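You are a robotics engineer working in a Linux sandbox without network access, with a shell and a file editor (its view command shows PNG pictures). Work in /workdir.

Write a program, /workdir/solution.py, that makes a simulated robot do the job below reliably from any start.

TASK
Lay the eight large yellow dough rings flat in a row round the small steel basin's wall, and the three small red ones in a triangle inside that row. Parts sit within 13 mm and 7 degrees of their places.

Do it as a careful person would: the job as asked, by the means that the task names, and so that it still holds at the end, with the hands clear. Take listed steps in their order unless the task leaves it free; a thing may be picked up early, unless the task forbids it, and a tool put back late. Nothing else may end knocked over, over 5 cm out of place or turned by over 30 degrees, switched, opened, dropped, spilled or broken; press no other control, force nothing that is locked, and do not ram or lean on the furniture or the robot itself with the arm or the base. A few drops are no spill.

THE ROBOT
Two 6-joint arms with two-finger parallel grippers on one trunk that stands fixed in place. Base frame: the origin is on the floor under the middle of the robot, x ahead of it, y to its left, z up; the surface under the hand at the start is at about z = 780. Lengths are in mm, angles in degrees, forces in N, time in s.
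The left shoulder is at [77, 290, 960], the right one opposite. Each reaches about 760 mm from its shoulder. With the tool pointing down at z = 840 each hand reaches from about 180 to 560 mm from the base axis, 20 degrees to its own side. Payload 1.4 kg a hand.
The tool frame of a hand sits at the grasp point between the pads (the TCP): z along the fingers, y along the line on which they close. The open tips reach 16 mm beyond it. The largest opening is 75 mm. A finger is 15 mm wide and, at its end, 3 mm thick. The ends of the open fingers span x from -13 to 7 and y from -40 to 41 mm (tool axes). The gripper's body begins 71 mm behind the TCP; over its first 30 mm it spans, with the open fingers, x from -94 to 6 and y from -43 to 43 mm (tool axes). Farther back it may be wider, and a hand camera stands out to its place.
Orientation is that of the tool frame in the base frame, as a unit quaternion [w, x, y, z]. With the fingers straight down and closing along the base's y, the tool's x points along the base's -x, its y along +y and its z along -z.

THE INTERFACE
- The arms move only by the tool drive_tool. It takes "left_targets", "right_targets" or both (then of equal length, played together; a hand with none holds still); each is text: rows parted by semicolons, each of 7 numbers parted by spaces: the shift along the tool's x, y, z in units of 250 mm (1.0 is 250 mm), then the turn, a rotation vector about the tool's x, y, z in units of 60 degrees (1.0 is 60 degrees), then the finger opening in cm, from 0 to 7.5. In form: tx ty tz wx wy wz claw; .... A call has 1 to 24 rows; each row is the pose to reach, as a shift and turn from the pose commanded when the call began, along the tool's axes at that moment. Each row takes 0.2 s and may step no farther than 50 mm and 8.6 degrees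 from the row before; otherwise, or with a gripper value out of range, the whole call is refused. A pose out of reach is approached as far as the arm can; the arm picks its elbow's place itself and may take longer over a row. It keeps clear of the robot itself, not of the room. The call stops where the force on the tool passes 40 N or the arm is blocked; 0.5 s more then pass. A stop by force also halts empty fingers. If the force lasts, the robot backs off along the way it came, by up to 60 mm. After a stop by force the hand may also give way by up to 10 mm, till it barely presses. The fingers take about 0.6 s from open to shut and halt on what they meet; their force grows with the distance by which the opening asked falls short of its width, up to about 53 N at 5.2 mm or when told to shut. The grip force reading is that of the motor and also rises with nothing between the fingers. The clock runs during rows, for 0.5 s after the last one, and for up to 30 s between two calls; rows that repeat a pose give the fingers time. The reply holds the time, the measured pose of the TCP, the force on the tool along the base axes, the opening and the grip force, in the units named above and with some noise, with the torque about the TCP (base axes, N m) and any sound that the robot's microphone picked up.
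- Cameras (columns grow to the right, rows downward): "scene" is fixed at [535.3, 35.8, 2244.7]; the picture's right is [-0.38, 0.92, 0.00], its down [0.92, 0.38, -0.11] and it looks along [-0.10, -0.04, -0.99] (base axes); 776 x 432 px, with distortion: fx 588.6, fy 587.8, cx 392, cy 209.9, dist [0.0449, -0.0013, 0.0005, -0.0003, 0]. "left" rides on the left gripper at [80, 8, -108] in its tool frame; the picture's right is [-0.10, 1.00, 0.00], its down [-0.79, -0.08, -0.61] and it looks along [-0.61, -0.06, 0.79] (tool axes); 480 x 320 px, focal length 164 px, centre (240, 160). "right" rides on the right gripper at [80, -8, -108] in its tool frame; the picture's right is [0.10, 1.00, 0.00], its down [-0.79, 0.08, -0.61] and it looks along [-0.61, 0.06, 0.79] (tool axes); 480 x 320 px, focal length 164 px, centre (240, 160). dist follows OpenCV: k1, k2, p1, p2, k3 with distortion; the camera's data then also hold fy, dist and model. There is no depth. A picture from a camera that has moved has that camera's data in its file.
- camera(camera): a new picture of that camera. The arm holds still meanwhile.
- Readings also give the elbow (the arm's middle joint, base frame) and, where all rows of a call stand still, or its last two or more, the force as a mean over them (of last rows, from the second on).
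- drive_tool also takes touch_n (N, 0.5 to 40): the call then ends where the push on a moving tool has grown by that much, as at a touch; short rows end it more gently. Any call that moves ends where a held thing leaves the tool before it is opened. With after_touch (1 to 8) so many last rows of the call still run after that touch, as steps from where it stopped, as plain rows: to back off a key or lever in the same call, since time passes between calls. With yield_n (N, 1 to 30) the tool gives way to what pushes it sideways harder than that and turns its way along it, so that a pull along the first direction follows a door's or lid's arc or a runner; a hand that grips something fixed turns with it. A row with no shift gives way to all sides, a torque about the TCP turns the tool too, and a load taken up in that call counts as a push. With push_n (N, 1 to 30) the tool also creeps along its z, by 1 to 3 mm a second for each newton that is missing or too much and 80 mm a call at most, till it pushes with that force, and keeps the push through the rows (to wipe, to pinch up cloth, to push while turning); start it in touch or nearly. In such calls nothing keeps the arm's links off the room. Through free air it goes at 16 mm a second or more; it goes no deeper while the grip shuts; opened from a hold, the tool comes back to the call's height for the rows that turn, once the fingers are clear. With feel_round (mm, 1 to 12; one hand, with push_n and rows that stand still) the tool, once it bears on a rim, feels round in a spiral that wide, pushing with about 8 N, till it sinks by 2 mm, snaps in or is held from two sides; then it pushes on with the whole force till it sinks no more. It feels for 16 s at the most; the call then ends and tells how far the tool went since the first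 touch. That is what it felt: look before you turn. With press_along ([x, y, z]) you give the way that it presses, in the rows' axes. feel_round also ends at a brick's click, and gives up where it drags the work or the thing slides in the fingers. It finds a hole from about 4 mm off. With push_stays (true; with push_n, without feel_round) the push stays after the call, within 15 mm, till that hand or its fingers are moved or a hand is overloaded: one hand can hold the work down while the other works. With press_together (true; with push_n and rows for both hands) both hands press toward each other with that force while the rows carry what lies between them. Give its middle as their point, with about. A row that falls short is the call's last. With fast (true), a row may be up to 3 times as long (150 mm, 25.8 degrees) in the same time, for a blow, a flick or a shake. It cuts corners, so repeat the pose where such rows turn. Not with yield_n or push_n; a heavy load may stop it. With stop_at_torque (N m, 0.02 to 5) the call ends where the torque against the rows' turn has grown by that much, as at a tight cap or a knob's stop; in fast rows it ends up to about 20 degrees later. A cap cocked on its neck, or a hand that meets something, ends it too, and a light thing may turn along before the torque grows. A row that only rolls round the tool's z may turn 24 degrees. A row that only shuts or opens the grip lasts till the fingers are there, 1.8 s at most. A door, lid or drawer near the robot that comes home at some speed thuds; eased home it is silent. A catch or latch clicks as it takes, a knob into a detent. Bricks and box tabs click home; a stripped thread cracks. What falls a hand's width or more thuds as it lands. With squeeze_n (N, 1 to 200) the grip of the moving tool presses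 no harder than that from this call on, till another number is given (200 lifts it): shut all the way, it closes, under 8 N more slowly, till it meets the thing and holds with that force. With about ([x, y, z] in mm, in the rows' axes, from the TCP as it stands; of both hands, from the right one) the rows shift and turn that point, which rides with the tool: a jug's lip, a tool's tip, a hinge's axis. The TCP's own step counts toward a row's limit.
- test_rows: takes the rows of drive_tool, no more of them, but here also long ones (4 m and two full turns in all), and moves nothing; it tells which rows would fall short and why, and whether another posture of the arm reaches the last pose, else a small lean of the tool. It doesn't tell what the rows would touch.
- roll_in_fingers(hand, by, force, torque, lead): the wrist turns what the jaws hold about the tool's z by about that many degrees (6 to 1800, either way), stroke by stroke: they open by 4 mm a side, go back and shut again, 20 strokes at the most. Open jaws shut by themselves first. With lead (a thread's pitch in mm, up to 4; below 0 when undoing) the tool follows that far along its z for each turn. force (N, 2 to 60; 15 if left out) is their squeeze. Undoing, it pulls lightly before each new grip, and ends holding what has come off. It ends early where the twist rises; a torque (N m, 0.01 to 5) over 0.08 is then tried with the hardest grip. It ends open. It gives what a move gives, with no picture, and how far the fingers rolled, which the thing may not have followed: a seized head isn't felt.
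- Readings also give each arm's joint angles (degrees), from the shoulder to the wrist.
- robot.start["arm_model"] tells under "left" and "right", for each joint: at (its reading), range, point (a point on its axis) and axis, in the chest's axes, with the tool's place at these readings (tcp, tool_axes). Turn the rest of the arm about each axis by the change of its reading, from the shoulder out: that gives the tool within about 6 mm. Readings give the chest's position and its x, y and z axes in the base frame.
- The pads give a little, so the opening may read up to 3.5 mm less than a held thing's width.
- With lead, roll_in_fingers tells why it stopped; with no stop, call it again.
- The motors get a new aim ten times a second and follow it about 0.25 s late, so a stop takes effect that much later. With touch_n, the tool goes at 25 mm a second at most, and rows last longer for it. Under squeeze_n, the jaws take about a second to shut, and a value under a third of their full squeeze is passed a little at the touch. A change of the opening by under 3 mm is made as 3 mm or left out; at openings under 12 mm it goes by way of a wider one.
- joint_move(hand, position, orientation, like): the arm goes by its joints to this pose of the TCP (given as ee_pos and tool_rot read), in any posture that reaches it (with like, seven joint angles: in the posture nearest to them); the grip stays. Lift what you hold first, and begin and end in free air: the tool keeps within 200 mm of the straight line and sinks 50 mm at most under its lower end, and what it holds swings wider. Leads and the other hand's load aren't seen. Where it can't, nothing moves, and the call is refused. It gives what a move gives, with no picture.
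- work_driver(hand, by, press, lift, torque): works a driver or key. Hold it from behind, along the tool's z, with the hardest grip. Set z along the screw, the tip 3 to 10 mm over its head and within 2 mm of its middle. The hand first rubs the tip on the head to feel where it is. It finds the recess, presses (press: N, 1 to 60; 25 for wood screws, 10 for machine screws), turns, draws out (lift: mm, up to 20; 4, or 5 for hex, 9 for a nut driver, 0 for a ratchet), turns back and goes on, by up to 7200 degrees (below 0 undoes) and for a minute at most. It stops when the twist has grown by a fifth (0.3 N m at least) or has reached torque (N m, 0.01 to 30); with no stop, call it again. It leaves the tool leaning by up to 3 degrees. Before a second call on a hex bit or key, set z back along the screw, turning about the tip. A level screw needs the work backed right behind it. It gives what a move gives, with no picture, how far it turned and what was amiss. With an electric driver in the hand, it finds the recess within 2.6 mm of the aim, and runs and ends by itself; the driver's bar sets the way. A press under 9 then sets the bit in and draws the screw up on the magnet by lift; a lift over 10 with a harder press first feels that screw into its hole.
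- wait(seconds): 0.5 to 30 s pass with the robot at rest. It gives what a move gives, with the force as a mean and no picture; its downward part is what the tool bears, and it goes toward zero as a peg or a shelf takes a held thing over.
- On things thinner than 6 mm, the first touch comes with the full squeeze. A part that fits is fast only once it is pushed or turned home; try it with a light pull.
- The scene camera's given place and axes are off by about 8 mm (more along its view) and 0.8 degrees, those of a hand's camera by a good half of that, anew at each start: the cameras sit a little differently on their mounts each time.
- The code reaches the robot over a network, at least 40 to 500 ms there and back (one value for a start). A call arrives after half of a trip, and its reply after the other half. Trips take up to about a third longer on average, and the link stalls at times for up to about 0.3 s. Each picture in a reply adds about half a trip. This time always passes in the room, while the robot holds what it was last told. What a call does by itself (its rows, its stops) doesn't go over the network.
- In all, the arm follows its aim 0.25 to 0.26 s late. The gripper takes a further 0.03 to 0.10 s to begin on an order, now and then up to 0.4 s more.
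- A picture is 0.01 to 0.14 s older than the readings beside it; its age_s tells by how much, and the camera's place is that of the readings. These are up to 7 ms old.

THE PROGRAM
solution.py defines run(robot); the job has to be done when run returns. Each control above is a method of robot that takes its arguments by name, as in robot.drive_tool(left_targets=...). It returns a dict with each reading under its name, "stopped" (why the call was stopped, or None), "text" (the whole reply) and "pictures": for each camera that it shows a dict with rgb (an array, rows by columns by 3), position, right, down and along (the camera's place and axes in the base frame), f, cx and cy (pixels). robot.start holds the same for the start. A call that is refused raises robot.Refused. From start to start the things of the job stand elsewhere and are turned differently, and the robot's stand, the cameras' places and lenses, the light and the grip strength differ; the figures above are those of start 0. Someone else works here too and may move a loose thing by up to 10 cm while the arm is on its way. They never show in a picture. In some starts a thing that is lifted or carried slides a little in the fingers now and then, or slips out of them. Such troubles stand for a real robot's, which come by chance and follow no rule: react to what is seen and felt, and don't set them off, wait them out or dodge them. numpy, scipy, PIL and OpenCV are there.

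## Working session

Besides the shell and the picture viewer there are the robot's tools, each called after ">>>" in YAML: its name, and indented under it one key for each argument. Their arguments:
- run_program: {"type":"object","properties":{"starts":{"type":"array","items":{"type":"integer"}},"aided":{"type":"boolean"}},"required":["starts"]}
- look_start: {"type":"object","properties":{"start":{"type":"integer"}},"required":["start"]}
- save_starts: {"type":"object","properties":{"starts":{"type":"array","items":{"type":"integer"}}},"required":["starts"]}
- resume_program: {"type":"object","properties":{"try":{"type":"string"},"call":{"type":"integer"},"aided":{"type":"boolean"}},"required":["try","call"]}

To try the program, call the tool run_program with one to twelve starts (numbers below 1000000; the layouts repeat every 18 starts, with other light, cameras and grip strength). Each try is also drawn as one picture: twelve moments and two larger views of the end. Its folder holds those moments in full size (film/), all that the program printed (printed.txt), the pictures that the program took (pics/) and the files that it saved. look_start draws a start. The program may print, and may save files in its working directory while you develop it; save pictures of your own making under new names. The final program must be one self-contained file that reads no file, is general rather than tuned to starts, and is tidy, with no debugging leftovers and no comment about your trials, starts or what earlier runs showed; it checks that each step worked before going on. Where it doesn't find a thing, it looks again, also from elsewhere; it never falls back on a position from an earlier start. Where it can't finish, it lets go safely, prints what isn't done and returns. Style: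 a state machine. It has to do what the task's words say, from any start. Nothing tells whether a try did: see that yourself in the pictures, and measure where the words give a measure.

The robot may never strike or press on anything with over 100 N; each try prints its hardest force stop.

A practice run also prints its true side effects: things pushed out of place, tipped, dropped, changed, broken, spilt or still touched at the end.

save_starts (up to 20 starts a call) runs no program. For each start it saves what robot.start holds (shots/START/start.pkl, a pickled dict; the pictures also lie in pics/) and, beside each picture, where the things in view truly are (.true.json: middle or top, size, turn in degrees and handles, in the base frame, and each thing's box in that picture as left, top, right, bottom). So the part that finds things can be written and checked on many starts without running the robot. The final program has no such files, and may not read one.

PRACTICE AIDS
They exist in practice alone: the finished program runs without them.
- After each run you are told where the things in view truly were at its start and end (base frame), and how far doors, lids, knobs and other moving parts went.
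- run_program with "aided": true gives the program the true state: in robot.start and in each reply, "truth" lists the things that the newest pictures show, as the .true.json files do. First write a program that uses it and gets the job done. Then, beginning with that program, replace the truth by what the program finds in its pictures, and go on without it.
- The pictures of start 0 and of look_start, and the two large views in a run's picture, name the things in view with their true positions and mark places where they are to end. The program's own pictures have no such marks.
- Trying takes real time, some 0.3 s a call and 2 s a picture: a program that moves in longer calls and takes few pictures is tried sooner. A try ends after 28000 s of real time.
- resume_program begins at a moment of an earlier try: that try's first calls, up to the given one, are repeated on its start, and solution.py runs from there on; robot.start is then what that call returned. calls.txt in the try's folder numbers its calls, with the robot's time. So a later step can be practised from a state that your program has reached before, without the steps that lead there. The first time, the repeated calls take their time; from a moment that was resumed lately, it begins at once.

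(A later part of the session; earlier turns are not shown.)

```bash
cd /workdir/dev && cat p2_arm.py
```

```text
# ---------------------------------------------------------------------------- the arms

JOINTS = [0, 1, 3, 4, 5, 6]                   # of the seven readings; the third is a dummy
ELBOW, ROLL = 2, 5
TRAVEL_Z = 842.0                              # fingertips and rings pass over the basin from here up
ASKED_STEP, STEP = 2.1, 2.8                   # the fingers' shortest step: as it is asked for, and as it is made
FELT = 0.45                                   # N: the least squeeze that tells of a ring
TOUCH = 2.0                                   # N: a push that ends a careful move
SIZE_TRUST = {"steel": 0.6, "yellow": 0.55, "red": 0.18}      # in the distance that a thing's size tells of


class Stopped(Exception):
    """The robot ended a move early."""


class Slipping(Stopped):
    """The robot took the held thing for lost; a light grip may set that off, too."""


class Touch(Stopped):
    """A careful move has met something."""


def posture(azimuth, pitch, yaw, roll):
    """The tool's axes for the angles of the arm's plane and of the wrist."""
    return about(2, azimuth) @ about(1, pitch) @ about(0, yaw) @ about(2, roll) @ DOWNWARD


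def wrist_angles(azimuth, rotation):
    """The inverse of posture: pitch, yaw and roll."""
    m = about(2, -azimuth) @ rotation @ DOWNWARD
    return np.degrees([np.arctan2(m[..., 0, 2], m[..., 2, 2]), -np.arcsin(np.clip(m[..., 1, 2], -1, 1)),
                       np.arctan2(m[..., 1, 0], m[..., 1, 1])])


def upward(rotation):
    """The steepest way up that keeps a ring midway between the fingers."""
    return unit(UP - rotation[:, 1] * rotation[2, 1])


def phasor(degrees):
    return np.exp(1j * np.radians(degrees))


class Kinematics:
    """An arm that swings about the vertical, pitches thrice, yaws and rolls.

    Points in the arm's plane are complex numbers: height + 1j * distance from the base.
    """

    def __init__(self, start, side):
        model = start["arm_model"][side]
        chest, origin = np.array(start["chest axes"]), np.array(start["chest position"])
        points = np.array(model["point"])[JOINTS] @ chest + origin
        axes = np.array(model["axis"])[JOINTS] @ chest
        tool = Rotation.from_matrix((np.array(model["tool_axes"]) @ chest).T).as_matrix()
        wrist = points[5] + axes[5] * ((points[4] - points[5]) @ axes[5])
        outward = unit(np.cross(axes[1], UP))
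        self.base = at_height(points[0], 0.0)
        self.wrist = (wrist - np.array(model["tcp"]) @ chest - origin) @ tool
        chain = (np.vstack([points[1:4], wrist]) - self.base) @ (UP + 1j * outward)
        upper, fore, link = np.diff(chain)
        pitch, yaw, roll = wrist_angles(bearing(outward), tool)
        self.shoulder, self.upper, self.fore = chain[0], abs(upper), abs(fore)
        self.link = link / phasor(pitch)
        # The angles of the plane, the links and the wrist are gearing @ joints + zero.
        self.gearing = np.diag(np.sign([axes[0] @ UP, 1, 1, 1, axes[4] @ outward, axes[5] @ UP]))
        self.gearing[[2, 3, 3], [1, 1, 2]] = 1
        angles = np.r_[bearing(outward), np.angle([upper, fore], deg=True), pitch, yaw, roll]
        self.zero = angles - self.gearing @ np.array(model["at"])[JOINTS]
        self.limits = np.array(model["range"])[JOINTS].T
        self.limits[0, ELBOW] = self.zero[1] - self.zero[2] + 7       # just short of straight

    def forward(self, joints):
        azimuth, upper, fore, pitch, yaw, roll = (joints @ self.gearing.T + self.zero).T
        rotation = posture(azimuth, pitch, yaw, roll)
        wrist = self.shoulder + self.upper * phasor(upper) + self.fore * phasor(fore) + self.link * phasor(pitch)
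        place = self.base + heading(azimuth) * wrist.imag[..., None] + UP * wrist.real[..., None]
        return place - rotation @ self.wrist, rotation

    def inverse(self, position, rotation, least_bend=0.0):
        """The joints for tool poses; out of reach, the arm points at them with the least bend."""
        wrist = position + rotation @ self.wrist - self.base
        azimuth = bearing(wrist)
        pitch, yaw, roll = wrist_angles(azimuth, rotation)
        span = wrist[..., 2] + 1j * norm(wrist[..., :2]) - self.shoulder - self.link * phasor(pitch)
        cosine = (abs(span) ** 2 - self.upper ** 2 - self.fore ** 2) / (2 * self.upper * self.fore)
        bend = np.maximum(np.degrees(np.arccos(np.clip(cosine, -1, 1))), least_bend)
        upper = np.angle(span / (self.upper + self.fore * phasor(bend)), deg=True)
        return self.joints_for(np.stack([azimuth, upper, upper + bend, pitch, yaw, roll], -1))

    def joints_for(self, angles):
        return (angles - self.zero) @ np.linalg.inv(self.gearing).T

    def outreach(self, joints):
        """How far the wrist is held out from the shoulder."""
        _, upper, fore, *_ = self.gearing @ joints + self.zero
        return (self.upper * phasor(upper) + self.fore * phasor(fore)).imag

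    def margins(self, joints):
        return np.minimum(joints - self.limits[0], self.limits[1] - joints)

    def room(self, joints):
        """The gap between the hand and the robot's own body."""
        position, rotation = self.forward(joints)
        balls = position[..., None, :] + BALLS @ rotation.swapaxes(-1, -2)
        to_plate, to_base = norm(np.maximum(abs(balls) - PLATE, 0)), apart(balls, self.base) - BASE_RADIUS
        return (np.minimum(to_plate, to_base) - BALL_RADII).min(-1)

    def between(self, first, last):
        """Joints that ease the tool from one pose to another, straight in height and radius."""
        (start, end), turns = self.forward(np.array([first, last]))
        angle = max(np.degrees(norm(turn_vector(turns[0].T @ turns[1]))), abs(last - first)[[0, ROLL]].max())
        count = int(np.ceil(max(norm(end - start) / 26, angle / 5))) + 1
        part = 0.5 - 0.5 * np.cos(np.pi * np.arange(1, count + 1) / count)
        plain = first + np.outer(part, last - first)
        ends = np.array([(bearing(p - self.base), apart(p, self.base), p[2]) for p in (start, end)])
        azimuth, radius, height = (ends[0] + np.outer(part, ends[1] - ends[0])).T
        places = self.base + heading(azimuth) * radius[:, None] + np.outer(height, UP)
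        exact = self.inverse(places, self.forward(plain)[1])
        return np.where((self.margins(exact) > 0).all(1)[:, None], exact, plain)


class Arm:
    """An arm with its hand and camera, corrected for joint friction and for crooked readings."""
    FRICTION = np.array([0.5, 0.37, 1.0, 1.13, 0.9, 0.82])    # by how much a moving motor trails its aim
    SAG = np.array([0.0, 0.0, 0.21, 0.0, 0.0, 0.0])           # and by how much its load drags it on
    PER_MM = np.outer([0.0033, 0.0007], np.eye(6)[1])         # both grow with the arm's outreach
    PLAY = np.array([0.2, 0.06, 0.04, 0.08, 0.1, 0.05])       # by how much a link trails its motor
    SPREAD = np.array([2.5, 2.5, 2.5, 2.5, 2.5, 3.0, 25.0, 25.0, 4.0])    # of offsets and shift

    def __init__(self, robot, side, arms):
        self.robot, self.side, self.arms = robot, side, arms
        self.kinematics = Kinematics(robot.start, side)
        self.aim = self.motors(robot.start)   # the joints of the commanded pose
        self.read(robot.start)
        self.opening = min(self.width, 75.0)
        self.forget()
        view = View(robot.start["pictures"][side])
        position, rotation = self.pose()
        self.mount = self.given_mount = (view.position - position) @ rotation
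        self.mount_axes = rotation.T @ view.axes
        self.tip_rays = {-1: [], 1: []}       # from the camera to each fingertip, in the tool frame
        self.parked = False
        self.gripped = self.held = None       # the ring in the tool frame: as taken, and as last seen

    # Poses

    def motors(self, reply):
        rotation = Rotation.from_quat(np.roll(reply[self.side + "_tool_rot"], -1)).as_matrix()
        return self.kinematics.inverse(np.array(reply[self.side + "_ee_pos"]), rotation)

    def settle(self, motors):
        self.joints = motors - self.PLAY * np.clip((self.aim - motors) / 0.15, -1, 1)

    def read(self, reply):
        self.settle(self.motors(reply))
        self.width = reply[self.side + "_gripper_width"]
        self.squeeze = reply[self.side + "_gripper_force"]
        if reply["stopped"]:                  # then both arms are told to stay where they are
            for arm in self.arms:
                arm.aim = arm.motors(reply)
            reason = reply["stopped"]
            raise (Slipping if "left the tool" in reason else Touch if "as was asked" in reason else Stopped)(reason)

    def pose(self):
        position, rotation = self.kinematics.forward(self.joints + self.offsets)
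        return position + self.shift, rotation

    def solve(self, position, rotation):
        return self.kinematics.inverse(position - self.shift, rotation, 12.0) - self.offsets

    def strain(self, position, rotation):
        """A cost for poses near the end of the arm's reach or near the robot's body; infinite beyond."""
        joints = self.solve(position, rotation)
        margins, room = self.kinematics.margins(joints), self.kinematics.room(joints)
        cost = excess([10, 10, 28, 10, 10, 10] - margins, np.array([5, 5, 8, 5, 5, 8])).sum(-1) + excess(25 - room, 8)
        return np.where((margins > [4, 4, 12, 3, 4, 4]).all(-1) & (room > 10), cost, np.inf)

    def overhang(self, rotation):
        """How far the fingertips, or the ring that they hold, reach below the TCP."""
        lowest = (fingertips(self.opening) @ rotation[2]).min()
        if self.held:
            ring = self.held.carried(np.zeros(3), rotation)
            lowest = min(lowest, ring.centre[2] - ring.radius * norm(ring.normal[:2]) - TUBE)
        return -lowest

    def over(self, place, rotation, gap):
        """Where the TCP is when the held ring hangs over a place, with this gap under all."""
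        return at_height(place - rotation @ self.held.centre, place[2] - TUBE + gap + self.overhang(rotation))

    def tucked(self, azimuth):
        """Joints with the hand drawn in high above the table."""
        return self.kinematics.joints_for(np.array([azimuth, 8.0, 84.0, 0.0, 0.0, 0.0]))

    def azimuth(self, joints):
        return (self.kinematics.gearing @ joints + self.kinematics.zero)[0]

    # Moves

    def lag(self, joints, way):
        """How far the aims have to be ahead of joints that turn this way (signs)."""
        friction, sag = [self.FRICTION, self.SAG] + self.PER_MM * self.kinematics.outreach(joints)
        return way * (friction + self.PLAY) - sag

    def drive(self, aims, openings, **options):
        """Give the robot a row for each aim (joints) and opening."""
        openings = np.broadcast_to(openings, len(aims))
        for i in range(0, len(aims), 24):
            origin, frame = self.kinematics.forward(self.aim)
            positions, rotations = self.kinematics.forward(np.array(aims[i:i + 24]))
            rows = np.column_stack([(positions - origin) @ frame / 250,
                                    np.degrees(turn_vector(frame.T @ rotations)) / 60, openings[i:i + 24] / 10])
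            text = "; ".join(" ".join(f"{value:.6f}" for value in row) for row in rows)
            reply = self.robot.drive_tool(**{self.side + "_targets": text}, **options)
            self.aim, self.opening = aims[i:i + 24][-1], openings[i:i + 24][-1]
            self.read(reply)
            if "out of reach" in reply["text"]:
                self.correct_aim()
                break

    def correct_aim(self):
        """The robot has set the commanded pose back: it lies no farther from the joints than they trail."""
        self.aim = self.joints + np.clip(self.aim - self.joints, self.lag(self.joints, -1), self.lag(self.joints, 1))

    def glide(self, aims, stride=46.0, **options):
        """Pass through the aims in rows of at most this stride, and come to rest."""
        rows = []
        for first, last in zip([self.aim, *aims], aims):
            (start, end), turns = self.kinematics.forward(np.array([first, last]))
            angle = np.degrees(norm(turn_vector(turns[0].T @ turns[1])))
            rows.extend(np.linspace(first, last, int(max(norm(end - start) / stride, angle / 8)) + 2)[1:])
        self.drive(rows + [rows[-1]] * 2, self.opening, **options)

    def lead(self, path):
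        """The aims that lead each joint along a path by as much as it trails."""
        aims, aim, reached, way = [], self.aim, self.joints, np.zeros(6, int)
        for joints in path:
            moving = abs(joints - reached) > 0.08
            new_way = np.where(moving, np.sign(joints - reached), way).astype(int)
            if (new_way != way).any() and not way.all():      # take up the slack before setting off
                aim = np.where(new_way != way, reached + self.lag(reached, new_way), aim)
                aims.append(aim)
            aim = np.where(moving, joints + self.lag(joints, new_way), aim)
            aims.append(aim)
            reached, way = np.where(moving, joints, reached), new_way
        return aims

    def follow(self, goals, stride=46.0):
        """Move through the goals (joints); whether a slip was real is left to the next look."""
        for _ in range(8):
            path = [self.joints]
            for goal in np.clip(goals, *self.kinematics.limits):
                path.extend(self.kinematics.between(path[-1], goal))
            with suppress(Slipping):
                self.glide(self.lead(path[1:]), stride)
                break
        reached, wanted = self.kinematics.forward(np.array([self.joints, path[-1]]))[0]
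        if norm(wanted - reached) > 25:
            self.correct_aim()
            raise Stopped("the hand fell short of its goal")

    def travel(self, position, rotation):
        """Go to a pose at travelling height, from another such pose or from the parking place."""
        goal = self.solve(position, rotation)
        goals = [self.tucked(self.azimuth(goal)), goal] if self.parked else [goal]
        self.parked = False
        self.follow(goals)

    def hover(self, position, rotation):
        self.travel(at_height(position, TRAVEL_Z + self.overhang(rotation)), rotation)

    def descent(self, position, rotation):
        """Joints for a lower pose, pitched a little if that spares the shoulder and elbow from turning back."""
        pitches = np.arange(-3, 3.1, 0.25)
        axis = heading(self.azimuth(self.joints) + 90)
        goals = self.solve(position, turn(np.outer(np.radians(pitches), axis)) @ rotation)
        onward = (goals - self.joints)[:, 1:4] * (1, 1, -1)
        cost = excess(abs(pitches), 1.5) + excess((0.7, 1.2, 1.0) - onward, np.array([0.5, 1.0, 1.0])).sum(1)
        return np.clip(goals[np.argmin(cost)], *self.kinematics.limits)

    def lower(self, position, rotation):
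        self.follow([self.descent(position, rotation)])

    def touch_down(self, position, rotation, beyond):
        """Creep down to a pose and a little beyond, then cease to push; tells whether the hand met something."""
        end, stopped_at = position - beyond * upward(rotation), np.inf
        for _ in range(4):
            aims = self.lead([self.descent(end, rotation)])
            try:
                self.glide(aims[:1])          # taking up the slack would pass for a touch
                self.glide(aims[-1:], 2.5, touch_n=TOUCH)
            except (Touch, Slipping):
                height = self.pose()[0][2]
                dbg("    stop at %.1f" % (height - position[2]))  #DBG
                if height < position[2] + 4 or height > stopped_at - 1:
                    break
                stopped_at = height
            else:
                with suppress(Slipping):
                    self.glide([self.joints + self.lag(self.joints, 0)])
                break
        return self.pose()[0][2] > end[2] + 2.5

    def rise(self):
        """Go straight up to travelling height; at the end of its reach, the hand leans outward for that."""
        position, rotation = self.pose()
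        for pitch in np.radians(range(0, -25, -3)):
            leant = turn(pitch * heading(self.azimuth(self.joints) + 90)) @ rotation
            goal = self.solve(at_height(position, max(position[2], TRAVEL_Z + self.overhang(leant))), leant)
            if self.kinematics.margins(goal)[ELBOW] > 12:
                break
        self.follow([goal])

    def park(self):
        """Swing out of the scene camera's view; the move by joints also sets the commanded pose anew."""
        if self.parked:
            return
        self.follow([self.tucked(self.azimuth(self.joints))])
        goal = self.tucked(75.0 * np.sign(self.kinematics.base[1]))
        position, rotation = self.kinematics.forward(goal)
        reply = self.robot.joint_move(hand=self.side, position=position.tolist(),
                                      orientation=np.roll(Rotation.from_matrix(rotation).as_quat(), 1).tolist(),
                                      like=np.insert(goal, 2, 0.0).tolist())
        self.aim = goal
        self.read(reply)
        self.parked = True

    # The fingers

    def open(self, opening):
        with suppress(Slipping):
            self.drive([self.aim], opening)
        dbg("    fingers %.1f -> %.1f / %.1f" % (opening, self.width, self.squeeze))  #DBG

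    def take(self, ring, grip):
        """Close on a ring (in the tool frame) in short steps: longer ones overshoot and dent it.

        Tells whether that was done; it is not if the hand gives way upward after its touch.
        """
        height = self.pose()[0][2]
        self.open(grip + 2 * STEP)
        if self.pose()[0][2] > height + 3:
            return False
        for _ in range(3):
            if self.width > grip + STEP / 2:
                self.open(self.width - ASKED_STEP)
        self.opening = self.width
        self.gripped = self.held = ring
        return True

    def let_go(self, opening):
        self.gripped = self.held = None
        self.open(opening)
        self.rise()

    # The camera

    def look(self):
        """A picture, posed in the table's frame, with the hand itself masked."""
        view = View(self.robot.camera(camera=self.side)["pictures"][self.side])
        rotation = view.axes @ self.mount_axes.T
        self.settle(self.kinematics.inverse(view.position - rotation @ self.given_mount, rotation))
        position, rotation = self.pose()
        view.position, view.axes = position + rotation @ self.mount, rotation @ self.mount_axes
        parts = [corners(((-30, 9), np.array([-1, 1]) * max(48, self.width / 2 + 28), (-100, -66)))]
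        for side in (-1, 1):
            parts += [finger(self.width, side)[:11], finger(self.width, side)[10:]]
        for part in parts:
            view.hide(position + part @ rotation.T)
        return view

    def check_held(self, view):
        """See how the ring now sits in the fingers, and mask it; tells whether it is seen or felt."""
        position, rotation = self.pose()
        guess = self.gripped.carried(position, rotation)
        round_again = view.unsquashed(guess.centre, rotation[:, 1], self.width / (guess.width + 0.6))
        seen = locate_ring(round_again, guess, 10.0, (4, 4, 2), 10.0)
        dbg_held(self, self.gripped, seen)  #DBG
        found = seen and norm(seen.centre - guess.centre) < 18 and abs((seen.centre - position) @ rotation[:, 1]) < 3.5
        if found and seen.quality > 0.6:
            seen = seen.in_tool(position, rotation)
            shift, ray = seen.centre - self.gripped.centre, unit(seen.centre - self.mount)
            along = ray * (shift @ ray)       # this shows only in the ring's size
            pivot = shrink(np.cross(self.gripped.normal, seen.normal) * (0, 1, 0), np.radians(5))
            self.held = Ring(seen.kind, seen.centre - along + shrink(along, 2), turn(pivot) @ self.gripped.normal)
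        ring = self.held.carried(position, rotation)
        around = spokes(ring.normal, 24)
        coloured = view.sample(view.maps[ring.kind], view.project(ring.centre + ring.radius * around)) > 0.5
        view.hide(ring.centre + ring.width / 2 * around, 4)
        return found or coloured.mean() > 0.2 or self.squeeze > FELT

    @staticmethod
    def wide_tip(side):
        return (FINGERTIP + (0, 37.5, 0)) * (1, side, 1)

    def sight_fingertips(self, wide):
        """Find the fingertips in a picture taken wide open, against one taken nearly shut."""
        self.open(12.0)
        narrow = self.look()
        position, rotation = self.pose()
        for side, rays in self.tip_rays.items():
            ray = find_fingertip(wide, narrow, position + rotation @ self.wide_tip(side))
            if ray is not None:
                rays.append(ray @ rotation)

    def fit_mount(self):
        """Place the camera on the hand where the rays to both fingertips meet."""
        matrix, pull = np.eye(3) / 400, self.given_mount / 400
        for side, rays in self.tip_rays.items():
            if rays:
                ray = unit(np.median(rays, 0))
                across = np.eye(3) - np.outer(ray, ray)
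                matrix, pull = matrix + across, pull + across @ self.wide_tip(side)
        self.mount = np.linalg.solve(matrix, pull)

    def knows_fingertips(self):
        """Whether most sightings of each fingertip, and at least two, agree."""
        return all(rays and np.sum(angle_between(unit(np.median(rays, 0)), np.array(rays)) < 0.3) >= 2
                   for rays in self.tip_rays.values())

    def note(self, view, seen, place):
        """Remember that what the view shows as seen (a ring or the rim) lies at place on the table."""
        point = (seen.centre - view.position) @ view.axes
        distance, along = norm(point), np.outer(unit(point), unit(point))
        sideways, lengthways = 1.5 + distance / 300, 1 + distance ** 2 / (18000 * SIZE_TRUST[seen.kind])
        self.landmarks.append((self.joints, point, (np.eye(3) - along) / sideways + along / lengthways, place.copy()))

    def note_level(self, view, rim, place):
        """Remember that the rim, which the view shows as a whole, is level: its axis runs straight up."""
        point = (rim.centre + 3000 * rim.normal - view.position) @ view.axes
        self.landmarks.append((self.joints, point, np.eye(3) / (3000 * np.radians(0.45)), place + 3000 * UP))

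    def note_touch(self, height):
        """Remember that the lower fingertip stands on a surface of this height."""
        position, rotation = self.pose()
        tips = fingertips(self.width)
        tip, up = tips[np.argmin(tips @ rotation[2])], rotation[2] @ self.mount_axes
        self.landmarks.append((self.joints, (tip - self.mount) @ self.mount_axes, np.outer(up, up) / 1.2,
                               at_height(position + rotation @ tip, height)))

    def anchor(self, view, seen, place):
        """Shift the arm's frame, till the next refit, so that what is seen comes to lie at place."""
        ray, shift = seen.centre - view.position, place - seen.centre
        shift -= ray * (1 - SIZE_TRUST[seen.kind]) * shift[2] / ray[2]
        self.shift, view.position = self.shift + shift, view.position + shift

    def forget(self):
        self.offsets, self.shift = np.zeros(6), np.zeros(3)       # from the readings to the table
        self.landmarks = []                   # (joints, point in the camera's frame, weights, place on the table)

    def refit(self):
        """Fit the joints' offsets and the shift to all landmarks."""
        if not self.landmarks:
            return
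        joints, points, weights, places = map(np.array, zip(*self.landmarks))

        def misfits(x):
            position, rotation = self.kinematics.forward(joints + x[:6])
            in_tool = np.einsum("ni,nij->nj", places - position - x[6:], rotation)
            error = (in_tool - self.mount) @ self.mount_axes - points
            return np.r_[np.einsum("nij,nj->ni", weights, error).ravel(), x / self.SPREAD]

        fit = least_squares(misfits, np.r_[self.offsets, self.shift], loss="soft_l1", x_scale=self.SPREAD)
        self.offsets, self.shift = fit.x[:6], fit.x[6:]
```

```bash
cd /workdir/dev && cat p1_vision.py && sed -n 150,180p p4_job.py
```

```text
# ---------------------------------------------------------------------------- pictures

class View:
    """A picture with its camera's pose and the colour maps that the fits work on."""

    def __init__(self, picture):
        self.position = np.array(picture["position"], float)
        axes = np.array([picture["right"], picture["down"], picture["along"]], float).T
        self.axes = Rotation.from_matrix(axes).as_matrix()
        self.focal = np.array([picture["f"], picture.get("fy", picture["f"])])
        self.middle = np.array([picture["cx"], picture["cy"]]) - 0.5
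        self.lens = np.array(picture.get("dist", np.zeros(5)), float)
        self.rgb = cv2.GaussianBlur(picture["rgb"].astype(np.float32), (0, 0), 0.7)
        r, g, b = self.rgb.transpose(2, 0, 1)
        self.yellowness = (g - b) / (g + 25)
        self.redness = (r - g) / (r + g + 25)
        cloth = (self.yellowness > 0.27) & (abs(self.redness) < 0.09) & (g > 60)
        self.cloth, self.cloth_chroma, tinge = 0.41, 80.0, 14.0
        if cloth.sum() > 2000:
            self.cloth, self.cloth_chroma, tinge = (np.median(image[cloth]) for image in (self.yellowness, g - b, r - g))
        red_chroma = (r - g - tinge) / self.cloth_chroma      # unlike the redness, bright cloth doesn't swamp it
        not_red = np.clip((0.26 - self.redness) / 0.08, 0, 1)
        self.maps = {                         # each runs from 0 off the thing to 1 on it
            "yellow": np.clip((self.yellowness - self.cloth - 0.03) / 0.16, 0, 1) * not_red,
            "red": np.clip(np.maximum((self.redness - 0.26) / 0.2, (red_chroma - 0.3) / 0.5), 0, 1),
            "steel": np.clip((self.cloth - 0.06 - self.yellowness) / (self.cloth - 0.12), 0, 1),
        }

    def project(self, points):
        local = (points - self.position) @ self.axes
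        u = local[..., :2] / np.maximum(local[..., 2:], 1.0)
        if self.lens.any():
            k1, k2, p1, p2, k3 = self.lens
            x, y = u[..., 0], u[..., 1]
            r2 = x * x + y * y
            k = 1 + r2 * (k1 + r2 * (k2 + r2 * k3))
            u = np.stack([x * k + 2 * p1 * x * y + p2 * (r2 + 2 * x * x),
                          y * k + 2 * p2 * x * y + p1 * (r2 + 2 * y * y)], -1)
        return u * self.focal + self.middle

    def pixels_per_mm(self, point):
        return self.focal[0] / max((point - self.position) @ self.axes[:, 2], 20.0)

    def sample(self, image, pixels):
        """Values of an image at pixels; NaN outside the picture and where it is hidden."""
        return ndimage.map_coordinates(image, [pixels[..., 1], pixels[..., 0]], order=1, cval=np.nan)

    def hull(self, points, margin):
        """The pixels in the convex hull of these points, and within a margin round it."""
        mask = np.zeros(self.rgb.shape[:2], np.uint8)
        pixels = np.clip(self.project(points.reshape(-1, 3)), -5000, 5000)
        cv2.fillConvexPoly(mask, cv2.convexHull(np.int32(np.round(pixels))), 1)
        return cv2.dilate(mask, np.ones((2 * margin + 1,) * 2, np.uint8)) > 0

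    def hide(self, points, margin=2):
        """Leave the hull of these points out of all fits."""
        hidden = self.hull(points, margin)
        for image in self.maps.values():
            image[hidden] = np.nan

    def allow_for_glare(self, rim):
        """Inside the basin, where glare makes them pale, tell the rings by any strong colour."""
        inside = self.hull(rim + (RIM_RADIUS - 8) * spokes(UP, 36), 0)
        r, g, b = self.rgb.transpose(2, 0, 1)
        for kind, chroma in (("yellow", g - b - np.maximum(r - g - 30, 0)), ("red", r - g)):
            strong = np.clip((chroma / self.cloth_chroma - 0.4) / 0.4, 0, 1)
            self.maps[kind] = np.maximum(self.maps[kind], inside * strong)

    def unsquashed(self, centre, axis, ratio):
        """The view in which a thing that is squashed along an axis has its own shape again."""
        squash = np.eye(3) + (ratio - 1) * np.outer(axis, axis)
        view = copy(self)
        view.position, view.axes = centre + np.linalg.solve(squash, self.position - centre), squash @ self.axes
        return view


class Grid:
    """A level grid of cells on which pictures are seen from straight above."""
    CELL = 2.0

    def __init__(self, low, high):
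        self.low = np.array(low[:2], float)
        x, y = (np.arange(a, b, self.CELL) for a, b in zip(low[:2], high[:2]))
        self.xy = np.stack(np.meshgrid(x, y, indexing="ij"), -1)

    def resample(self, view, image, z):
        points = np.dstack([self.xy, np.full(self.xy.shape[:2], z)])
        return view.sample(image, view.project(points))

    def band_mean(self, values, inner, outer):
        """Round each cell: the mean of the seen values in an annulus, and the share seen."""
        n = int(outer / self.CELL) + 1
        r = self.CELL * np.hypot(*np.mgrid[-n:n + 1, -n:n + 1])
        kernel = ((r >= inner) & (r <= outer)).astype(np.float32)
        total, seen = (cv2.filter2D(a.astype(np.float32), -1, kernel / kernel.sum(),
                                    borderType=cv2.BORDER_CONSTANT)
                       for a in (np.nan_to_num(values), np.isfinite(values)))
        return total / np.maximum(seen, 0.05), seen

    def peaks(self, score, least, spacing):
        """The places of the local maxima, best first."""
        size = 2 * int(spacing / self.CELL) + 1
        top = (score >= ndimage.maximum_filter(score, size)) & (score > least)
        return self.xy[top][np.argsort(-score[top])]

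    def look_up(self, values, points):
        cell = np.round((points[..., :2] - self.low) / self.CELL).astype(int)
        cell = np.clip(cell, 0, np.array(values.shape) - 1)
        return values[cell[..., 0], cell[..., 1]]


WORKSPACE = ((140.0, -740.0), (860.0, 760.0))


def outline(eye, centre, normal, radius, tube, count):
    """Points on a torus's outer, then inner outline, with their outward and lengthwise directions."""
    out = spokes(normal, count)
    strand, along = centre + radius * out, np.cross(normal, out)
    side = unit(np.cross(strand - eye, along)) * np.sign((eye - centre) @ normal)
    return (np.vstack([strand + tube * side, strand - tube * side]),
            np.vstack([side, -side]), np.vstack([along, along]), strand)


def trace_edges(view, kind, centre, normal, reach):
    """Search up to reach pixels across a modelled outline for the edge in the picture.

    Returns the outline's points, the edge's offsets from them (pixels, outward), how a
    shift of each point changes its offset, which edges were found and which were in view.
    """
    shape = (RIM_RADIUS, RIM_TUBE, 120) if kind == "steel" else (RADIUS[kind], TUBE, 40)
    points, outward, along, strand = outline(view.position, centre, normal, *shape)
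    rays = unit(points - view.position)
    if kind == "steel":
        visible = np.arange(len(points)) < len(strand)
    else:
        visible = norm(np.cross(rays[:, None], strand - view.position)).min(1) > TUBE - 0.4
    visible &= (points - view.position) @ view.axes[:, 2] > 25
    pixels = view.project(points)
    slopes = np.stack([(view.project(points + 0.1 * e) - pixels) / 0.1 for e in np.eye(3)], -1)
    tangent = unit(np.einsum("nij,nj->ni", slopes, along))
    across = np.column_stack([tangent[:, 1], -tangent[:, 0]])
    across *= np.sign(np.einsum("ni,nij,nj->n", across, slopes, outward))[:, None]

    steps = np.arange(-reach - 1.5, reach + 1.6, 0.5)
    profile = view.sample(view.maps[kind], pixels[:, None] + steps[:, None] * across[:, None])
    visible &= np.isfinite(profile[:, abs(steps) < 1.6]).all(1)
    fall = np.nan_to_num(profile[:, :-4] - profile[:, 4:])
    steps = steps[2:-2]
    best = np.argmax((fall * (1 - 0.3 * (steps / reach) ** 2))[:, 1:-1], 1) + 1
    a, b, c = (fall[np.arange(len(fall)), best + i] for i in (-1, 0, 1))
    found = visible & (b > 0.25)
    if kind != "steel":                       # against its own colour a ring shows no edge
        visible &= found | (profile < 0.6).any(1)
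    offsets = steps[best] + np.clip(0.25 * (a - c) / np.minimum(a - 2 * b + c, -1e-3), -0.75, 0.75)
    return points, offsets, np.einsum("ni,nij->nj", across, slopes), found, visible


def fit_outline(kind, sightings, normal, spread, tilt_spread, capture=4.0):
    """Fit one normal, and a centre for each (view, centre) sighting, to the edges seen.

    spread (mm; along x, y, z) and tilt_spread tell how well the guess is known, capture
    how far off its outline may be.  Returns the centres, the normal, and for each
    sighting the share of the visible outline that fits and the share that is visible.
    """
    views = [view for view, _ in sightings]
    guess = np.array([centre for _, centre in sightings], float)
    centres, first_normal, count = guess.copy(), normal, len(views)
    swell = np.zeros(count)                   # blur makes an outline seem wider, in pixels
    stiffness = np.r_[np.tile(np.r_[1 / np.asarray(spread, float), 2.0], count),
                      np.full(3, 1 / np.radians(tilt_spread))] ** 2
    for part in (1.0, 0.8, 0.6, 0.4, 0.3, 0.3, 0.3):
        error = np.r_[np.column_stack([guess - centres, -swell]).ravel(), np.cross(normal, first_normal)]
        matrix, pull = np.diag(stiffness), stiffness * error
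        quality, seen = [], []
        for i, view in enumerate(views):
            scale = view.pixels_per_mm(centres[i])
            reach = max(1.5, np.ceil(2 * part * capture * scale) / 2)
            points, offsets, slopes, found, visible = trace_edges(view, kind, centres[i], normal, reach)
            misfit = offsets - swell[i]
            rows = np.zeros((len(points), len(pull)))
            rows[:, 4 * i:4 * i + 3], rows[:, 4 * i + 3] = slopes, 1.0
            rows[:, -3:] = np.cross(points - centres[i], slopes)
            weights = found / (1 + (misfit / (0.35 * reach)) ** 2)
            matrix += rows.T @ (rows * weights[:, None])
            pull += rows.T @ (misfit * weights)
            fits = found * np.exp(-(misfit / (0.6 + 0.4 * scale)) ** 2)
            quality.append(fits.sum() / max(visible.sum(), 1))
            seen.append(visible.mean() * (2 if kind == "steel" else 1))
        step = np.linalg.solve(matrix, pull)
        centres += step[:-3].reshape(count, 4)[:, :3]
        swell += step[3:-3:4]
        normal = turn(step[-3:]) @ normal
    return centres, normal, quality, seen


def leanings(normal):
    """A normal and others that lean from it by up to 45 degrees."""
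    leant = [np.cos(a) * normal + np.sin(a) * spokes(normal, n)
             for a, n in ((np.radians(15), 6), (np.radians(30), 10), (np.radians(45), 14))]
    return np.vstack([normal, *leant])


def likely_poses(view, kind, centre, normal, search):
    """Coarse search round a guess: the best few (centre, normal) with unlike normals."""
    steps = np.linspace(-search, search, 2 * int(search / 2.5) + 1)
    axes = spokes(normal, 4)[:2]
    shifts = np.stack(np.meshgrid(steps, steps), -1).reshape(-1, 2) @ axes
    moved = (view.project(centre + shifts) - view.project(centre))[:, None]
    poses = []
    for leant in leanings(normal):
        flanks, _, _, strand = outline(view.position, centre, leant, RADIUS[kind], TUBE + 4, 20)
        values = view.sample(view.maps[kind], view.project(np.vstack([strand, flanks])) + moved)
        on, outside, inside = np.split(values, 3, axis=1)
        contrast = on - 0.4 * outside - 0.6 * inside
        score = np.nansum(contrast, 1) / np.maximum(np.isfinite(contrast).sum(1), 11)
        poses.append((score.max(), centre + shifts[np.argmax(score)], leant))
    poses.sort(key=lambda pose: -pose[0])
    chosen = []
    for score, place, leant in poses:
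        if score > max(0.2, 0.7 * poses[0][0]) and all(angle_between(leant, n) > 25 for _, n in chosen):
            chosen.append((place, leant))
    return chosen[:3]


def locate_ring(view, guess, search, spread, tilt_spread):
    """The ring near a guess, fitted to this view and to the guess's earlier sightings, or None."""
    best, best_score = None, 0.0
    for centre, normal in likely_poses(view, guess.kind, guess.centre, guess.normal, search):
        sightings = [(view, centre)] + guess.sightings
        centres, normal, quality, seen = fit_outline(guess.kind, sightings, normal, spread, tilt_spread)
        turned = angle_between(normal, guess.normal)      # one view fits two ways of leaning alike
        quality = np.array(quality) - 0.3 * (turned > 3 * tilt_spread + 20)
        score = quality.mean() - 0.002 * turned
        if quality[0] > 0.5 and seen[0] > 0.35 and turned < 58 and score > best_score:
            fitted = [(v, c) for (v, _), c in zip(sightings, centres)]
            best, best_score = Ring(guess.kind, centres[0], normal, quality[0], fitted), score
    return best


def find_rings(view, grid, resting, spread, tilt_spread):
    """All rings on a part of the table, the surest first; resting(kind, point) tells how one would lie."""
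    rings = []
    for kind, radius in RADIUS.items():
        values = grid.resample(view, view.maps[kind], TABLE_Z + 12)
        on, seen = grid.band_mean(values, radius - 4, radius + 4)
        hole, _ = grid.band_mean(values, 0, radius - 8)
        labels, count = ndimage.label(values > 0.5)
        blobs = [grid.xy[labels == label] for label in range(1, count + 1)]
        blobs = [cells for cells in blobs if 0.3 < len(cells) * grid.CELL ** 2 / (4 * np.pi * radius * TUBE) < 1.8]
        found = []
        for seed in [*grid.peaks((on - hole) * (seen > 0.4), 0.25, 12), *(cells.mean(0) for cells in blobs)]:
            guess = resting(kind, seed)
            if all(apart(guess.centre, ring.centre) > 10 for ring in found):
                found += filter(None, [locate_ring(view, guess, 7.5, spread, tilt_spread)])
        for cells in blobs:                   # from afar, a leaning ring may show no hole
            guess = resting(kind, cells.mean(0))
            if (view.pixels_per_mm(guess.centre) * (radius - TUBE) < 5
                    and abs(norm(cells - cells.mean(0)).max() - radius - TUBE) < 5):
                found.append(guess)
        for ring in sorted(found, key=lambda ring: -ring.quality):
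            if all(other.kind != kind or apart(ring.centre, other.centre) > 10 for other in rings):
                rings.append(ring)
    return rings


def locate_basin(view, guess, spread, tilt_spread=0.7, captures=(10.0,)):
    """The basin's rim near a guess of its middle, or None; its quality is the share of it that was found."""
    centre, normal = guess, UP
    for capture in captures:
        (centre,), normal, (fitting,), (seen,) = fit_outline("steel", [(view, centre)], normal, spread, tilt_spread, capture)
    return Ring("steel", centre, normal, fitting * seen) if fitting > 0.45 and fitting * seen > 0.1 else None


def find_basin(view, grid, spread, tilt_spread=0.7):
    """The basin's rim anywhere on a part of the table, if much of it is in view; else None."""
    values = grid.resample(view, view.maps["steel"], RIM_Z)
    edge = RIM_RADIUS + RIM_TUBE
    wall, seen = grid.band_mean(values, edge - 9, edge - 2)
    around, _ = grid.band_mean(values, edge + 2, edge + 9)
    seeds = grid.peaks((wall - around) * (seen > 0.4), 0.25, 20)[:3]
    rims = (locate_basin(view, at_height(seed, RIM_Z), spread, tilt_spread, (20.0, 8.0)) for seed in seeds)
    return max((rim for rim in rims if rim and rim.quality > 0.35), key=lambda rim: rim.quality, default=None)


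def find_fingertip(view, bare, point):
    """The direction to the fingertip near a point, or None; bare shows what is behind it."""
    left, top = np.round(view.project(point)).astype(int) - (20, 16)
    window = np.s_[top:top + 38, left:left + 41]
    front, back = (v.rgb[window][..., :2].mean(-1) for v in (view, bare))
    contrast = back - np.percentile(front[-8:], 15)
    cover = np.clip(((back - front) / np.maximum(contrast, 10) - 0.15) / 0.7, 0, 1)
    labels, _ = ndimage.label(cover > 0.5)
    if not labels[-12:].any():
        return None
    cover *= ndimage.binary_dilation(labels == np.bincount(labels[-12:].ravel())[1:].argmax() + 1, iterations=3)
    width = cover.sum(1)
    row = int(np.argmax(width >= 1.8))        # half the width of the blunt end, whatever the blur
    if not 3 <= row < 30:
        return None
    column = np.average(np.arange(41), weights=cover[row - 1:row + 2].sum(0))
    if contrast[row - 3:row + 5, max(int(column) - 4, 0):int(column) + 6].min() < 25:
        return None
    pixel = (left + column, top + row - (width[row] - 1.8) / (width[row] - width[row - 1]))
    return unit(view.axes @ np.r_[(pixel - view.middle) / view.focal, 1])
        return len(pairs) >= least

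    def look(self, arm):
        """A hand camera's picture, and the basin's rim if it is seen near its known place."""
        view, basin = arm.look(), self.table.basin
        rim = apart(view.position, basin) < 260 and locate_basin(view, basin, (6, 6, 3))
        if not rim or apart(rim.centre, basin) > 18:
            return view, None
        view.allow_for_glare(rim.centre)
        return view, rim

    # Choosing

    def decide(self):
        """Choose what to do next: the yellow row first, then the red triangle, then the basin's way back."""
        table = self.table
        if any(map(table.is_doubtful, table.rings)):
            return State.INSPECT
        unfinished = list(filter(table.free_places, COUNT))
        state = next(filter(None, map(self.next_step, unfinished)), None)
        if state:
            return state
        if unfinished and self.searches < MOST_SEARCHES:
            for ring in [ring for ring in table.rings if not table.is_placed(ring)]:
                if ring.guessed or not table.holds(ring.centre):
                    self.doubted.append(ring.centre)
                    table.rings.remove(ring)
            return State.SEARCH
        if self.basin_home is not None and apart(table.basin, self.basin_home) > 42:
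            if self.may_slide(np.outer([1.0, 0.85, 0.7], self.basin_home - table.basin)):
                return State.SLIDE
```

```bash
cd /workdir/runs && sed -n 335,385p 049_start715/dbg.txt | cut -c1-260; echo ...; sed -n 700,740p 049_start715/dbg.txt | cut -c1-300
```

```text
  held [-1.  0. 12.] [-10.   0.] -> d [ 0.4 -0.4  0.2] [ 1.2 -0.3] q 0.71 sq 1.3 w 48.8 exp tilt 5 true d [ 1.8 -1.3 -1. ] tilt 6
  rim [ 0.2 -0.  -0.1] q 0.46
  near [1.9 0.4 0.2] q0.7
  target [-2.  -1.5  0. ] gap 0.9
  laid [-1.  -0.7 -1.2] False bend 62
    fingers 57.4 -> 57.6 / 0.1
== SURVEY t=563 call=297
  LAYERR yellow basin [ 2.6 -2.3 -0.7] tilt 0 basin moved 0.0
  table [395.6  -5. ] 11 placed 7 phase {'yellow': 0, 'red': 0} basin err [0.5 1.1] TRUE r75.2/a-94/z789.0/t0 r70.8/a47/z789.0/t0 r68.0/a-49/z789.0/t0 r70.0/a0/z789.0/t0 r77.2/a138/z789.0/t0 r76.1/a92/z789.0/t0 r75.0/a-137/z789.0/t0
   in basin r76.6/a138 r75.6/a-94 r68.2/a-49 r69.6/a47 r75.2/a93 r75.8/a-136 r70.0/a-0
== DECIDE t=568 call=300
  transfer left yellow [500.4  71.3 805.1] tilt 68 -> [320.6  -4.5 789. ]  cost 14.5 slant -40 wrist [ -1.6 -38.6  24.8] tries 0
== APPROACH t=568 call=300
    fingers 69.4 -> 69.6 / 0.1
  hover NONE guess tilt 68 dir 36 true d [-0.7  0.3 -0.1] tilt 67
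left seen 4 rim None pairs 3 tips [2, 3] mount [-4.  -2.1  3.8] offsets [-0.8  0.1  0.7  5.  -0.8  0.2] [18.1 -3.3 -1.2]
  hover d [  4.6   4.7 -11.7] tilt 81 dir 25 q 0.60 guess tilt 68 dir 36 true d [-0.7  0.3 -0.1] tilt 67
== SURVEY t=586 call=306
  table [395.6  -5.1] 11 placed 7 phase {'yellow': 0, 'red': 0} basin err [0.5 1.1] TRUE r75.2/a-94/z789.0/t0 r70.8/a47/z789.0/t0 r68.0/a-49/z789.0/t0 r70.0/a0/z789.0/t0 r77.2/a138/z789.0/t0 r76.1/a92/z789.0/t0 r75.0/a-137/z789.0/t0
   in basin r76.6/a138 r75.6/a-94 r68.2/a-49 r69.6/a47 r75.2/a93 r75.8/a-137 r70.0/a-0
== DECIDE t=594 call=309
  transfer left yellow [500.2  71.5 805.1] tilt 68 -> [320.6  -4.5 789. ]  cost 14.4 slant -40 wrist [ -1.9 -38.9  24.7] tries 1
== APPROACH t=594 call=309
    fingers 69.4 -> 69.6 / 0.1
  hover NONE guess tilt 68 dir 36 true d [-0.6  0.2 -0.1] tilt 67
left seen 4 rim None pairs 3 tips [2, 3] mount [-4.  -2.1  3.8] offsets [-0.7  0.4 -0.2  5.9 -0.7  0.3] [17.6 -2.8 -2.9]
  hover d [ 0.6  7.5 -6. ] tilt 82 dir 25 q 0.59 guess tilt 68 dir 36 true d [-0.6  0.2 -0.1] tilt 67
== SURVEY t=610 call=315
  table [395.6  -5.1] 11 placed 7 phase {'yellow': 0, 'red': 0} basin err [0.5 1. ] TRUE r75.2/a-94/z789.0/t0 r70.8/a47/z789.0/t0 r68.0/a-49/z789.0/t0 r70.0/a0/z789.0/t0 r77.2/a138/z789.0/t0 r76.1/a92/z789.0/t0 r75.0/a-137/z789.0/t0
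   in basin r76.7/a138 r75.7/a-94 r68.2/a-49 r69.6/a47 r75.2/a93 r75.8/a-137 r70.0/a-0
== DECIDE t=619 call=318
  transfer left yellow [500.3  71.3 805.1] tilt 68 -> [320.6  -4.5 789. ]  cost 14.5 slant -40 wrist [ -2.2 -39.   24.7] tries 2
== APPROACH t=619 call=318
    fingers 69.4 -> 69.6 / 0.1
  hover NONE guess tilt 68 dir 36 true d [-0.7  0.3 -0.1] tilt 67
left seen 4 rim None pairs 4 tips [2, 3] mount [-4.  -2.1  3.8] offsets [-0.5  0.8 -1.2  7.  -0.5  0.3] [17.1 -2.2 -5. ]
  hover d [ 9.7 -2.2 -5.5] tilt 68 dir 37 q 0.80 guess tilt 68 dir 36 true d [-0.7  0.3 -0.1] tilt 67
== GRASP t=636 call=324
  low 26 miss [-1.5  7.6  6. ] d [-4.3  1.9  5.9] tilt 100 dir 17 q 0.55 guess tilt 68 dir 37 true d [-0.7  0.3 -0.2] tilt 67
  low 13 miss [-3.9 -9.2 -7.6] d [ 2.7 -1.  -8.4] tilt 68 dir 38 q 0.77 guess tilt 68 dir 37 true d [-0.7  0.3 -0.2] tilt 67
  STOPPED drive_tool stopped in row 3 (left hand): the force on the tool changed by as much as was asked; the c
    stop at 22.2
  STOPPED drive_tool stopped in row 4 (left hand): the force on the tool changed by as much as was asked; the c
    stop at 8.9
  STOPPED drive_tool stopped in row 3 (left hand): the force on the tool changed by as much as was asked; the c
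    stop at 5.3
  STOPPED drive_tool stopped in row 3 (left hand): the force on the tool changed by as much as was asked; the c
    stop at 5.2
  down [ 4.1  0.6 -5.3] True bend 21
    fingers 55.5 -> 55.6 / 0.1
    fingers 69.4 -> 69.6 / 0.0
...
  target [-2.  -1.5  0. ] gap 0.9
  low 13 miss [-0.7  0.8 -0.4]
  held [-1. -0. 12.] [-10.   0.] -> d [-1.9 -0.1 -0.2] [ 0.2 -0.3] q 0.76 sq 1.1 w 48.6 exp tilt 5 true d [-0.7 -1.6  0. ] tilt 5
  rim [ 0.6 -0.4 -0.7] q 0.39
  near [2.  2.1 0.4] q0.8 [ 1.1 -1.1 -0.2] q0.7 NEW[ -4.7 -14.2  -0.3] q0.6
  target [-2.  -1.5  0. ] gap 0.9
  STOPPED drive_tool stopped in row 8 (left hand): the force on the tool changed by as much as was asked; the c
    stop at 0.4
  laid [0.1 0.4 0.4] True bend 60
    fingers 57.4 -> 57.6 / 0.0
== SURVEY t=1226 call=591
  LAYERR yellow basin [ 1.3  0.1 -0.3] tilt 0 basin moved 0.1
  table [395.6  -4.9] 11 placed 10 phase {'yellow': 0, 'red': 0} basin err [0.5 0.2] TRUE r76.2/a-94/z789.0/t0 r70.0/a47/z789.0/t0 r68.8/a-49/z789.0/t0 r70.0/a-1/z789.0/t0 r76.4/a136/z789.0/t0 r75.1/a92/z789.0/t0 r77.8/a-136/z789.0/t0 r28.0/a125/z789.0/t0 r26.4/a-127/z789.0/t0 r20.1/a-6/z789.0/t0
   in basin r76.7/a137 r68.2/a-49 r77.4/a-136 r76.2/a-94 r69.7/a47 r75.2/a93 r69.9/a-1 r20.1/a-5 r27.8/a126 r26.5/a-128
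== DECIDE t=1232 call=594
  slide None
== SEARCH t=1232 call=594
  search yellow [418.8 746.6 786.7] q 0.81 
== SURVEY t=1241 call=596
  table [395.6  -4.9] 11 placed 10 phase {'yellow': 0, 'red': 0} basin err [0.5 0.2] TRUE r76.2/a-94/z789.0/t0 r70.0/a47/z789.0/t0 r68.8/a-49/z789.0/t0 r70.0/a-1/z789.0/t0 r76.4/a136/z789.0/t0 r75.1/a92/z789.0/t0 r77.8/a-136/z789.0/t0 r28.0/a125/z789.0/t0 r26.4/a-127/z789.0/t0 r20.1/a-6/z789.0/t0
   in basin r76.7/a137 r77.4/a-136 r68.2/a-49 r76.2/a-94 r69.6/a47 r75.2/a93 r69.9/a-0 r20.1/a-5 r27.8/a126 r26.5/a-128
== DECIDE t=1247 call=599
  transfer left yellow [418.8 746.6 785. ] tilt 0 -> [320.6  -4.4 789. ]  cost 20.3 slant -25 wrist [-31.6   0.9   0.6] tries 0
== APPROACH t=1247 call=599
    fingers 69.4 -> 69.6 / 0.2
  hover NONE guess tilt 0 dir 0 true d [ -27.2 -676.6    4. ] tilt 0
left seen 0 rim None pairs 0 tips [2, 3] mount [-4.  -2.1  3.8] offsets [-0.3  0.7 -1.1  7.  -0.3  0.6] [18.1 -2.1 -4.8]
== SURVEY t=1258 call=603
  table [395.6  -4.9] 10 placed 10 phase {'yellow': 0, 'red': 0} basin err [0.5 0.2] TRUE r76.2/a-94/z789.0/t0 r70.0/a47/z789.0/t0 r68.8/a-49/z789.0/t0 r70.0/a-1/z789.0/t0 r76.4/a136/z789.0/t0 r75.1/a92/z789.0/t0 r77.8/a-136/z789.0/t0 r28.0/a125/z789.0/t0 r26.4/a-127/z789.0/t0 r20.1/a-6/z789.0/t0
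   in basin r77.4/a-136 r76.2/a-94 r76.7/a137 r68.2/a-49 r75.2/a93 r69.7/a47 r69.9/a-0 r20.1/a-5 r27.8/a125 r26.6/a-128
== DECIDE t=1265 call=606
== SEARCH t=1265 call=606
  search red [576.2 738.7 785. ] q 0.00 
  search yellow [446.3  43.  779.7] q 0.71 near
  search yellow [515.5  56.6 800.4] q 0.65 
  search yellow [429.9  56.9 788. ] q 0.76 near
  search yellow [506.2  67.7 801.4] q 0.69 
  search yellow [402.3  30.5 790.1] q 0.52 
  search yellow [387.1 -77.  791.7] q 0.82 near
  search yellow [445.1  44.2 785.9] q 0.82 near
  search yellow [447.3 -67.4 780.4] q 0.73 near
```

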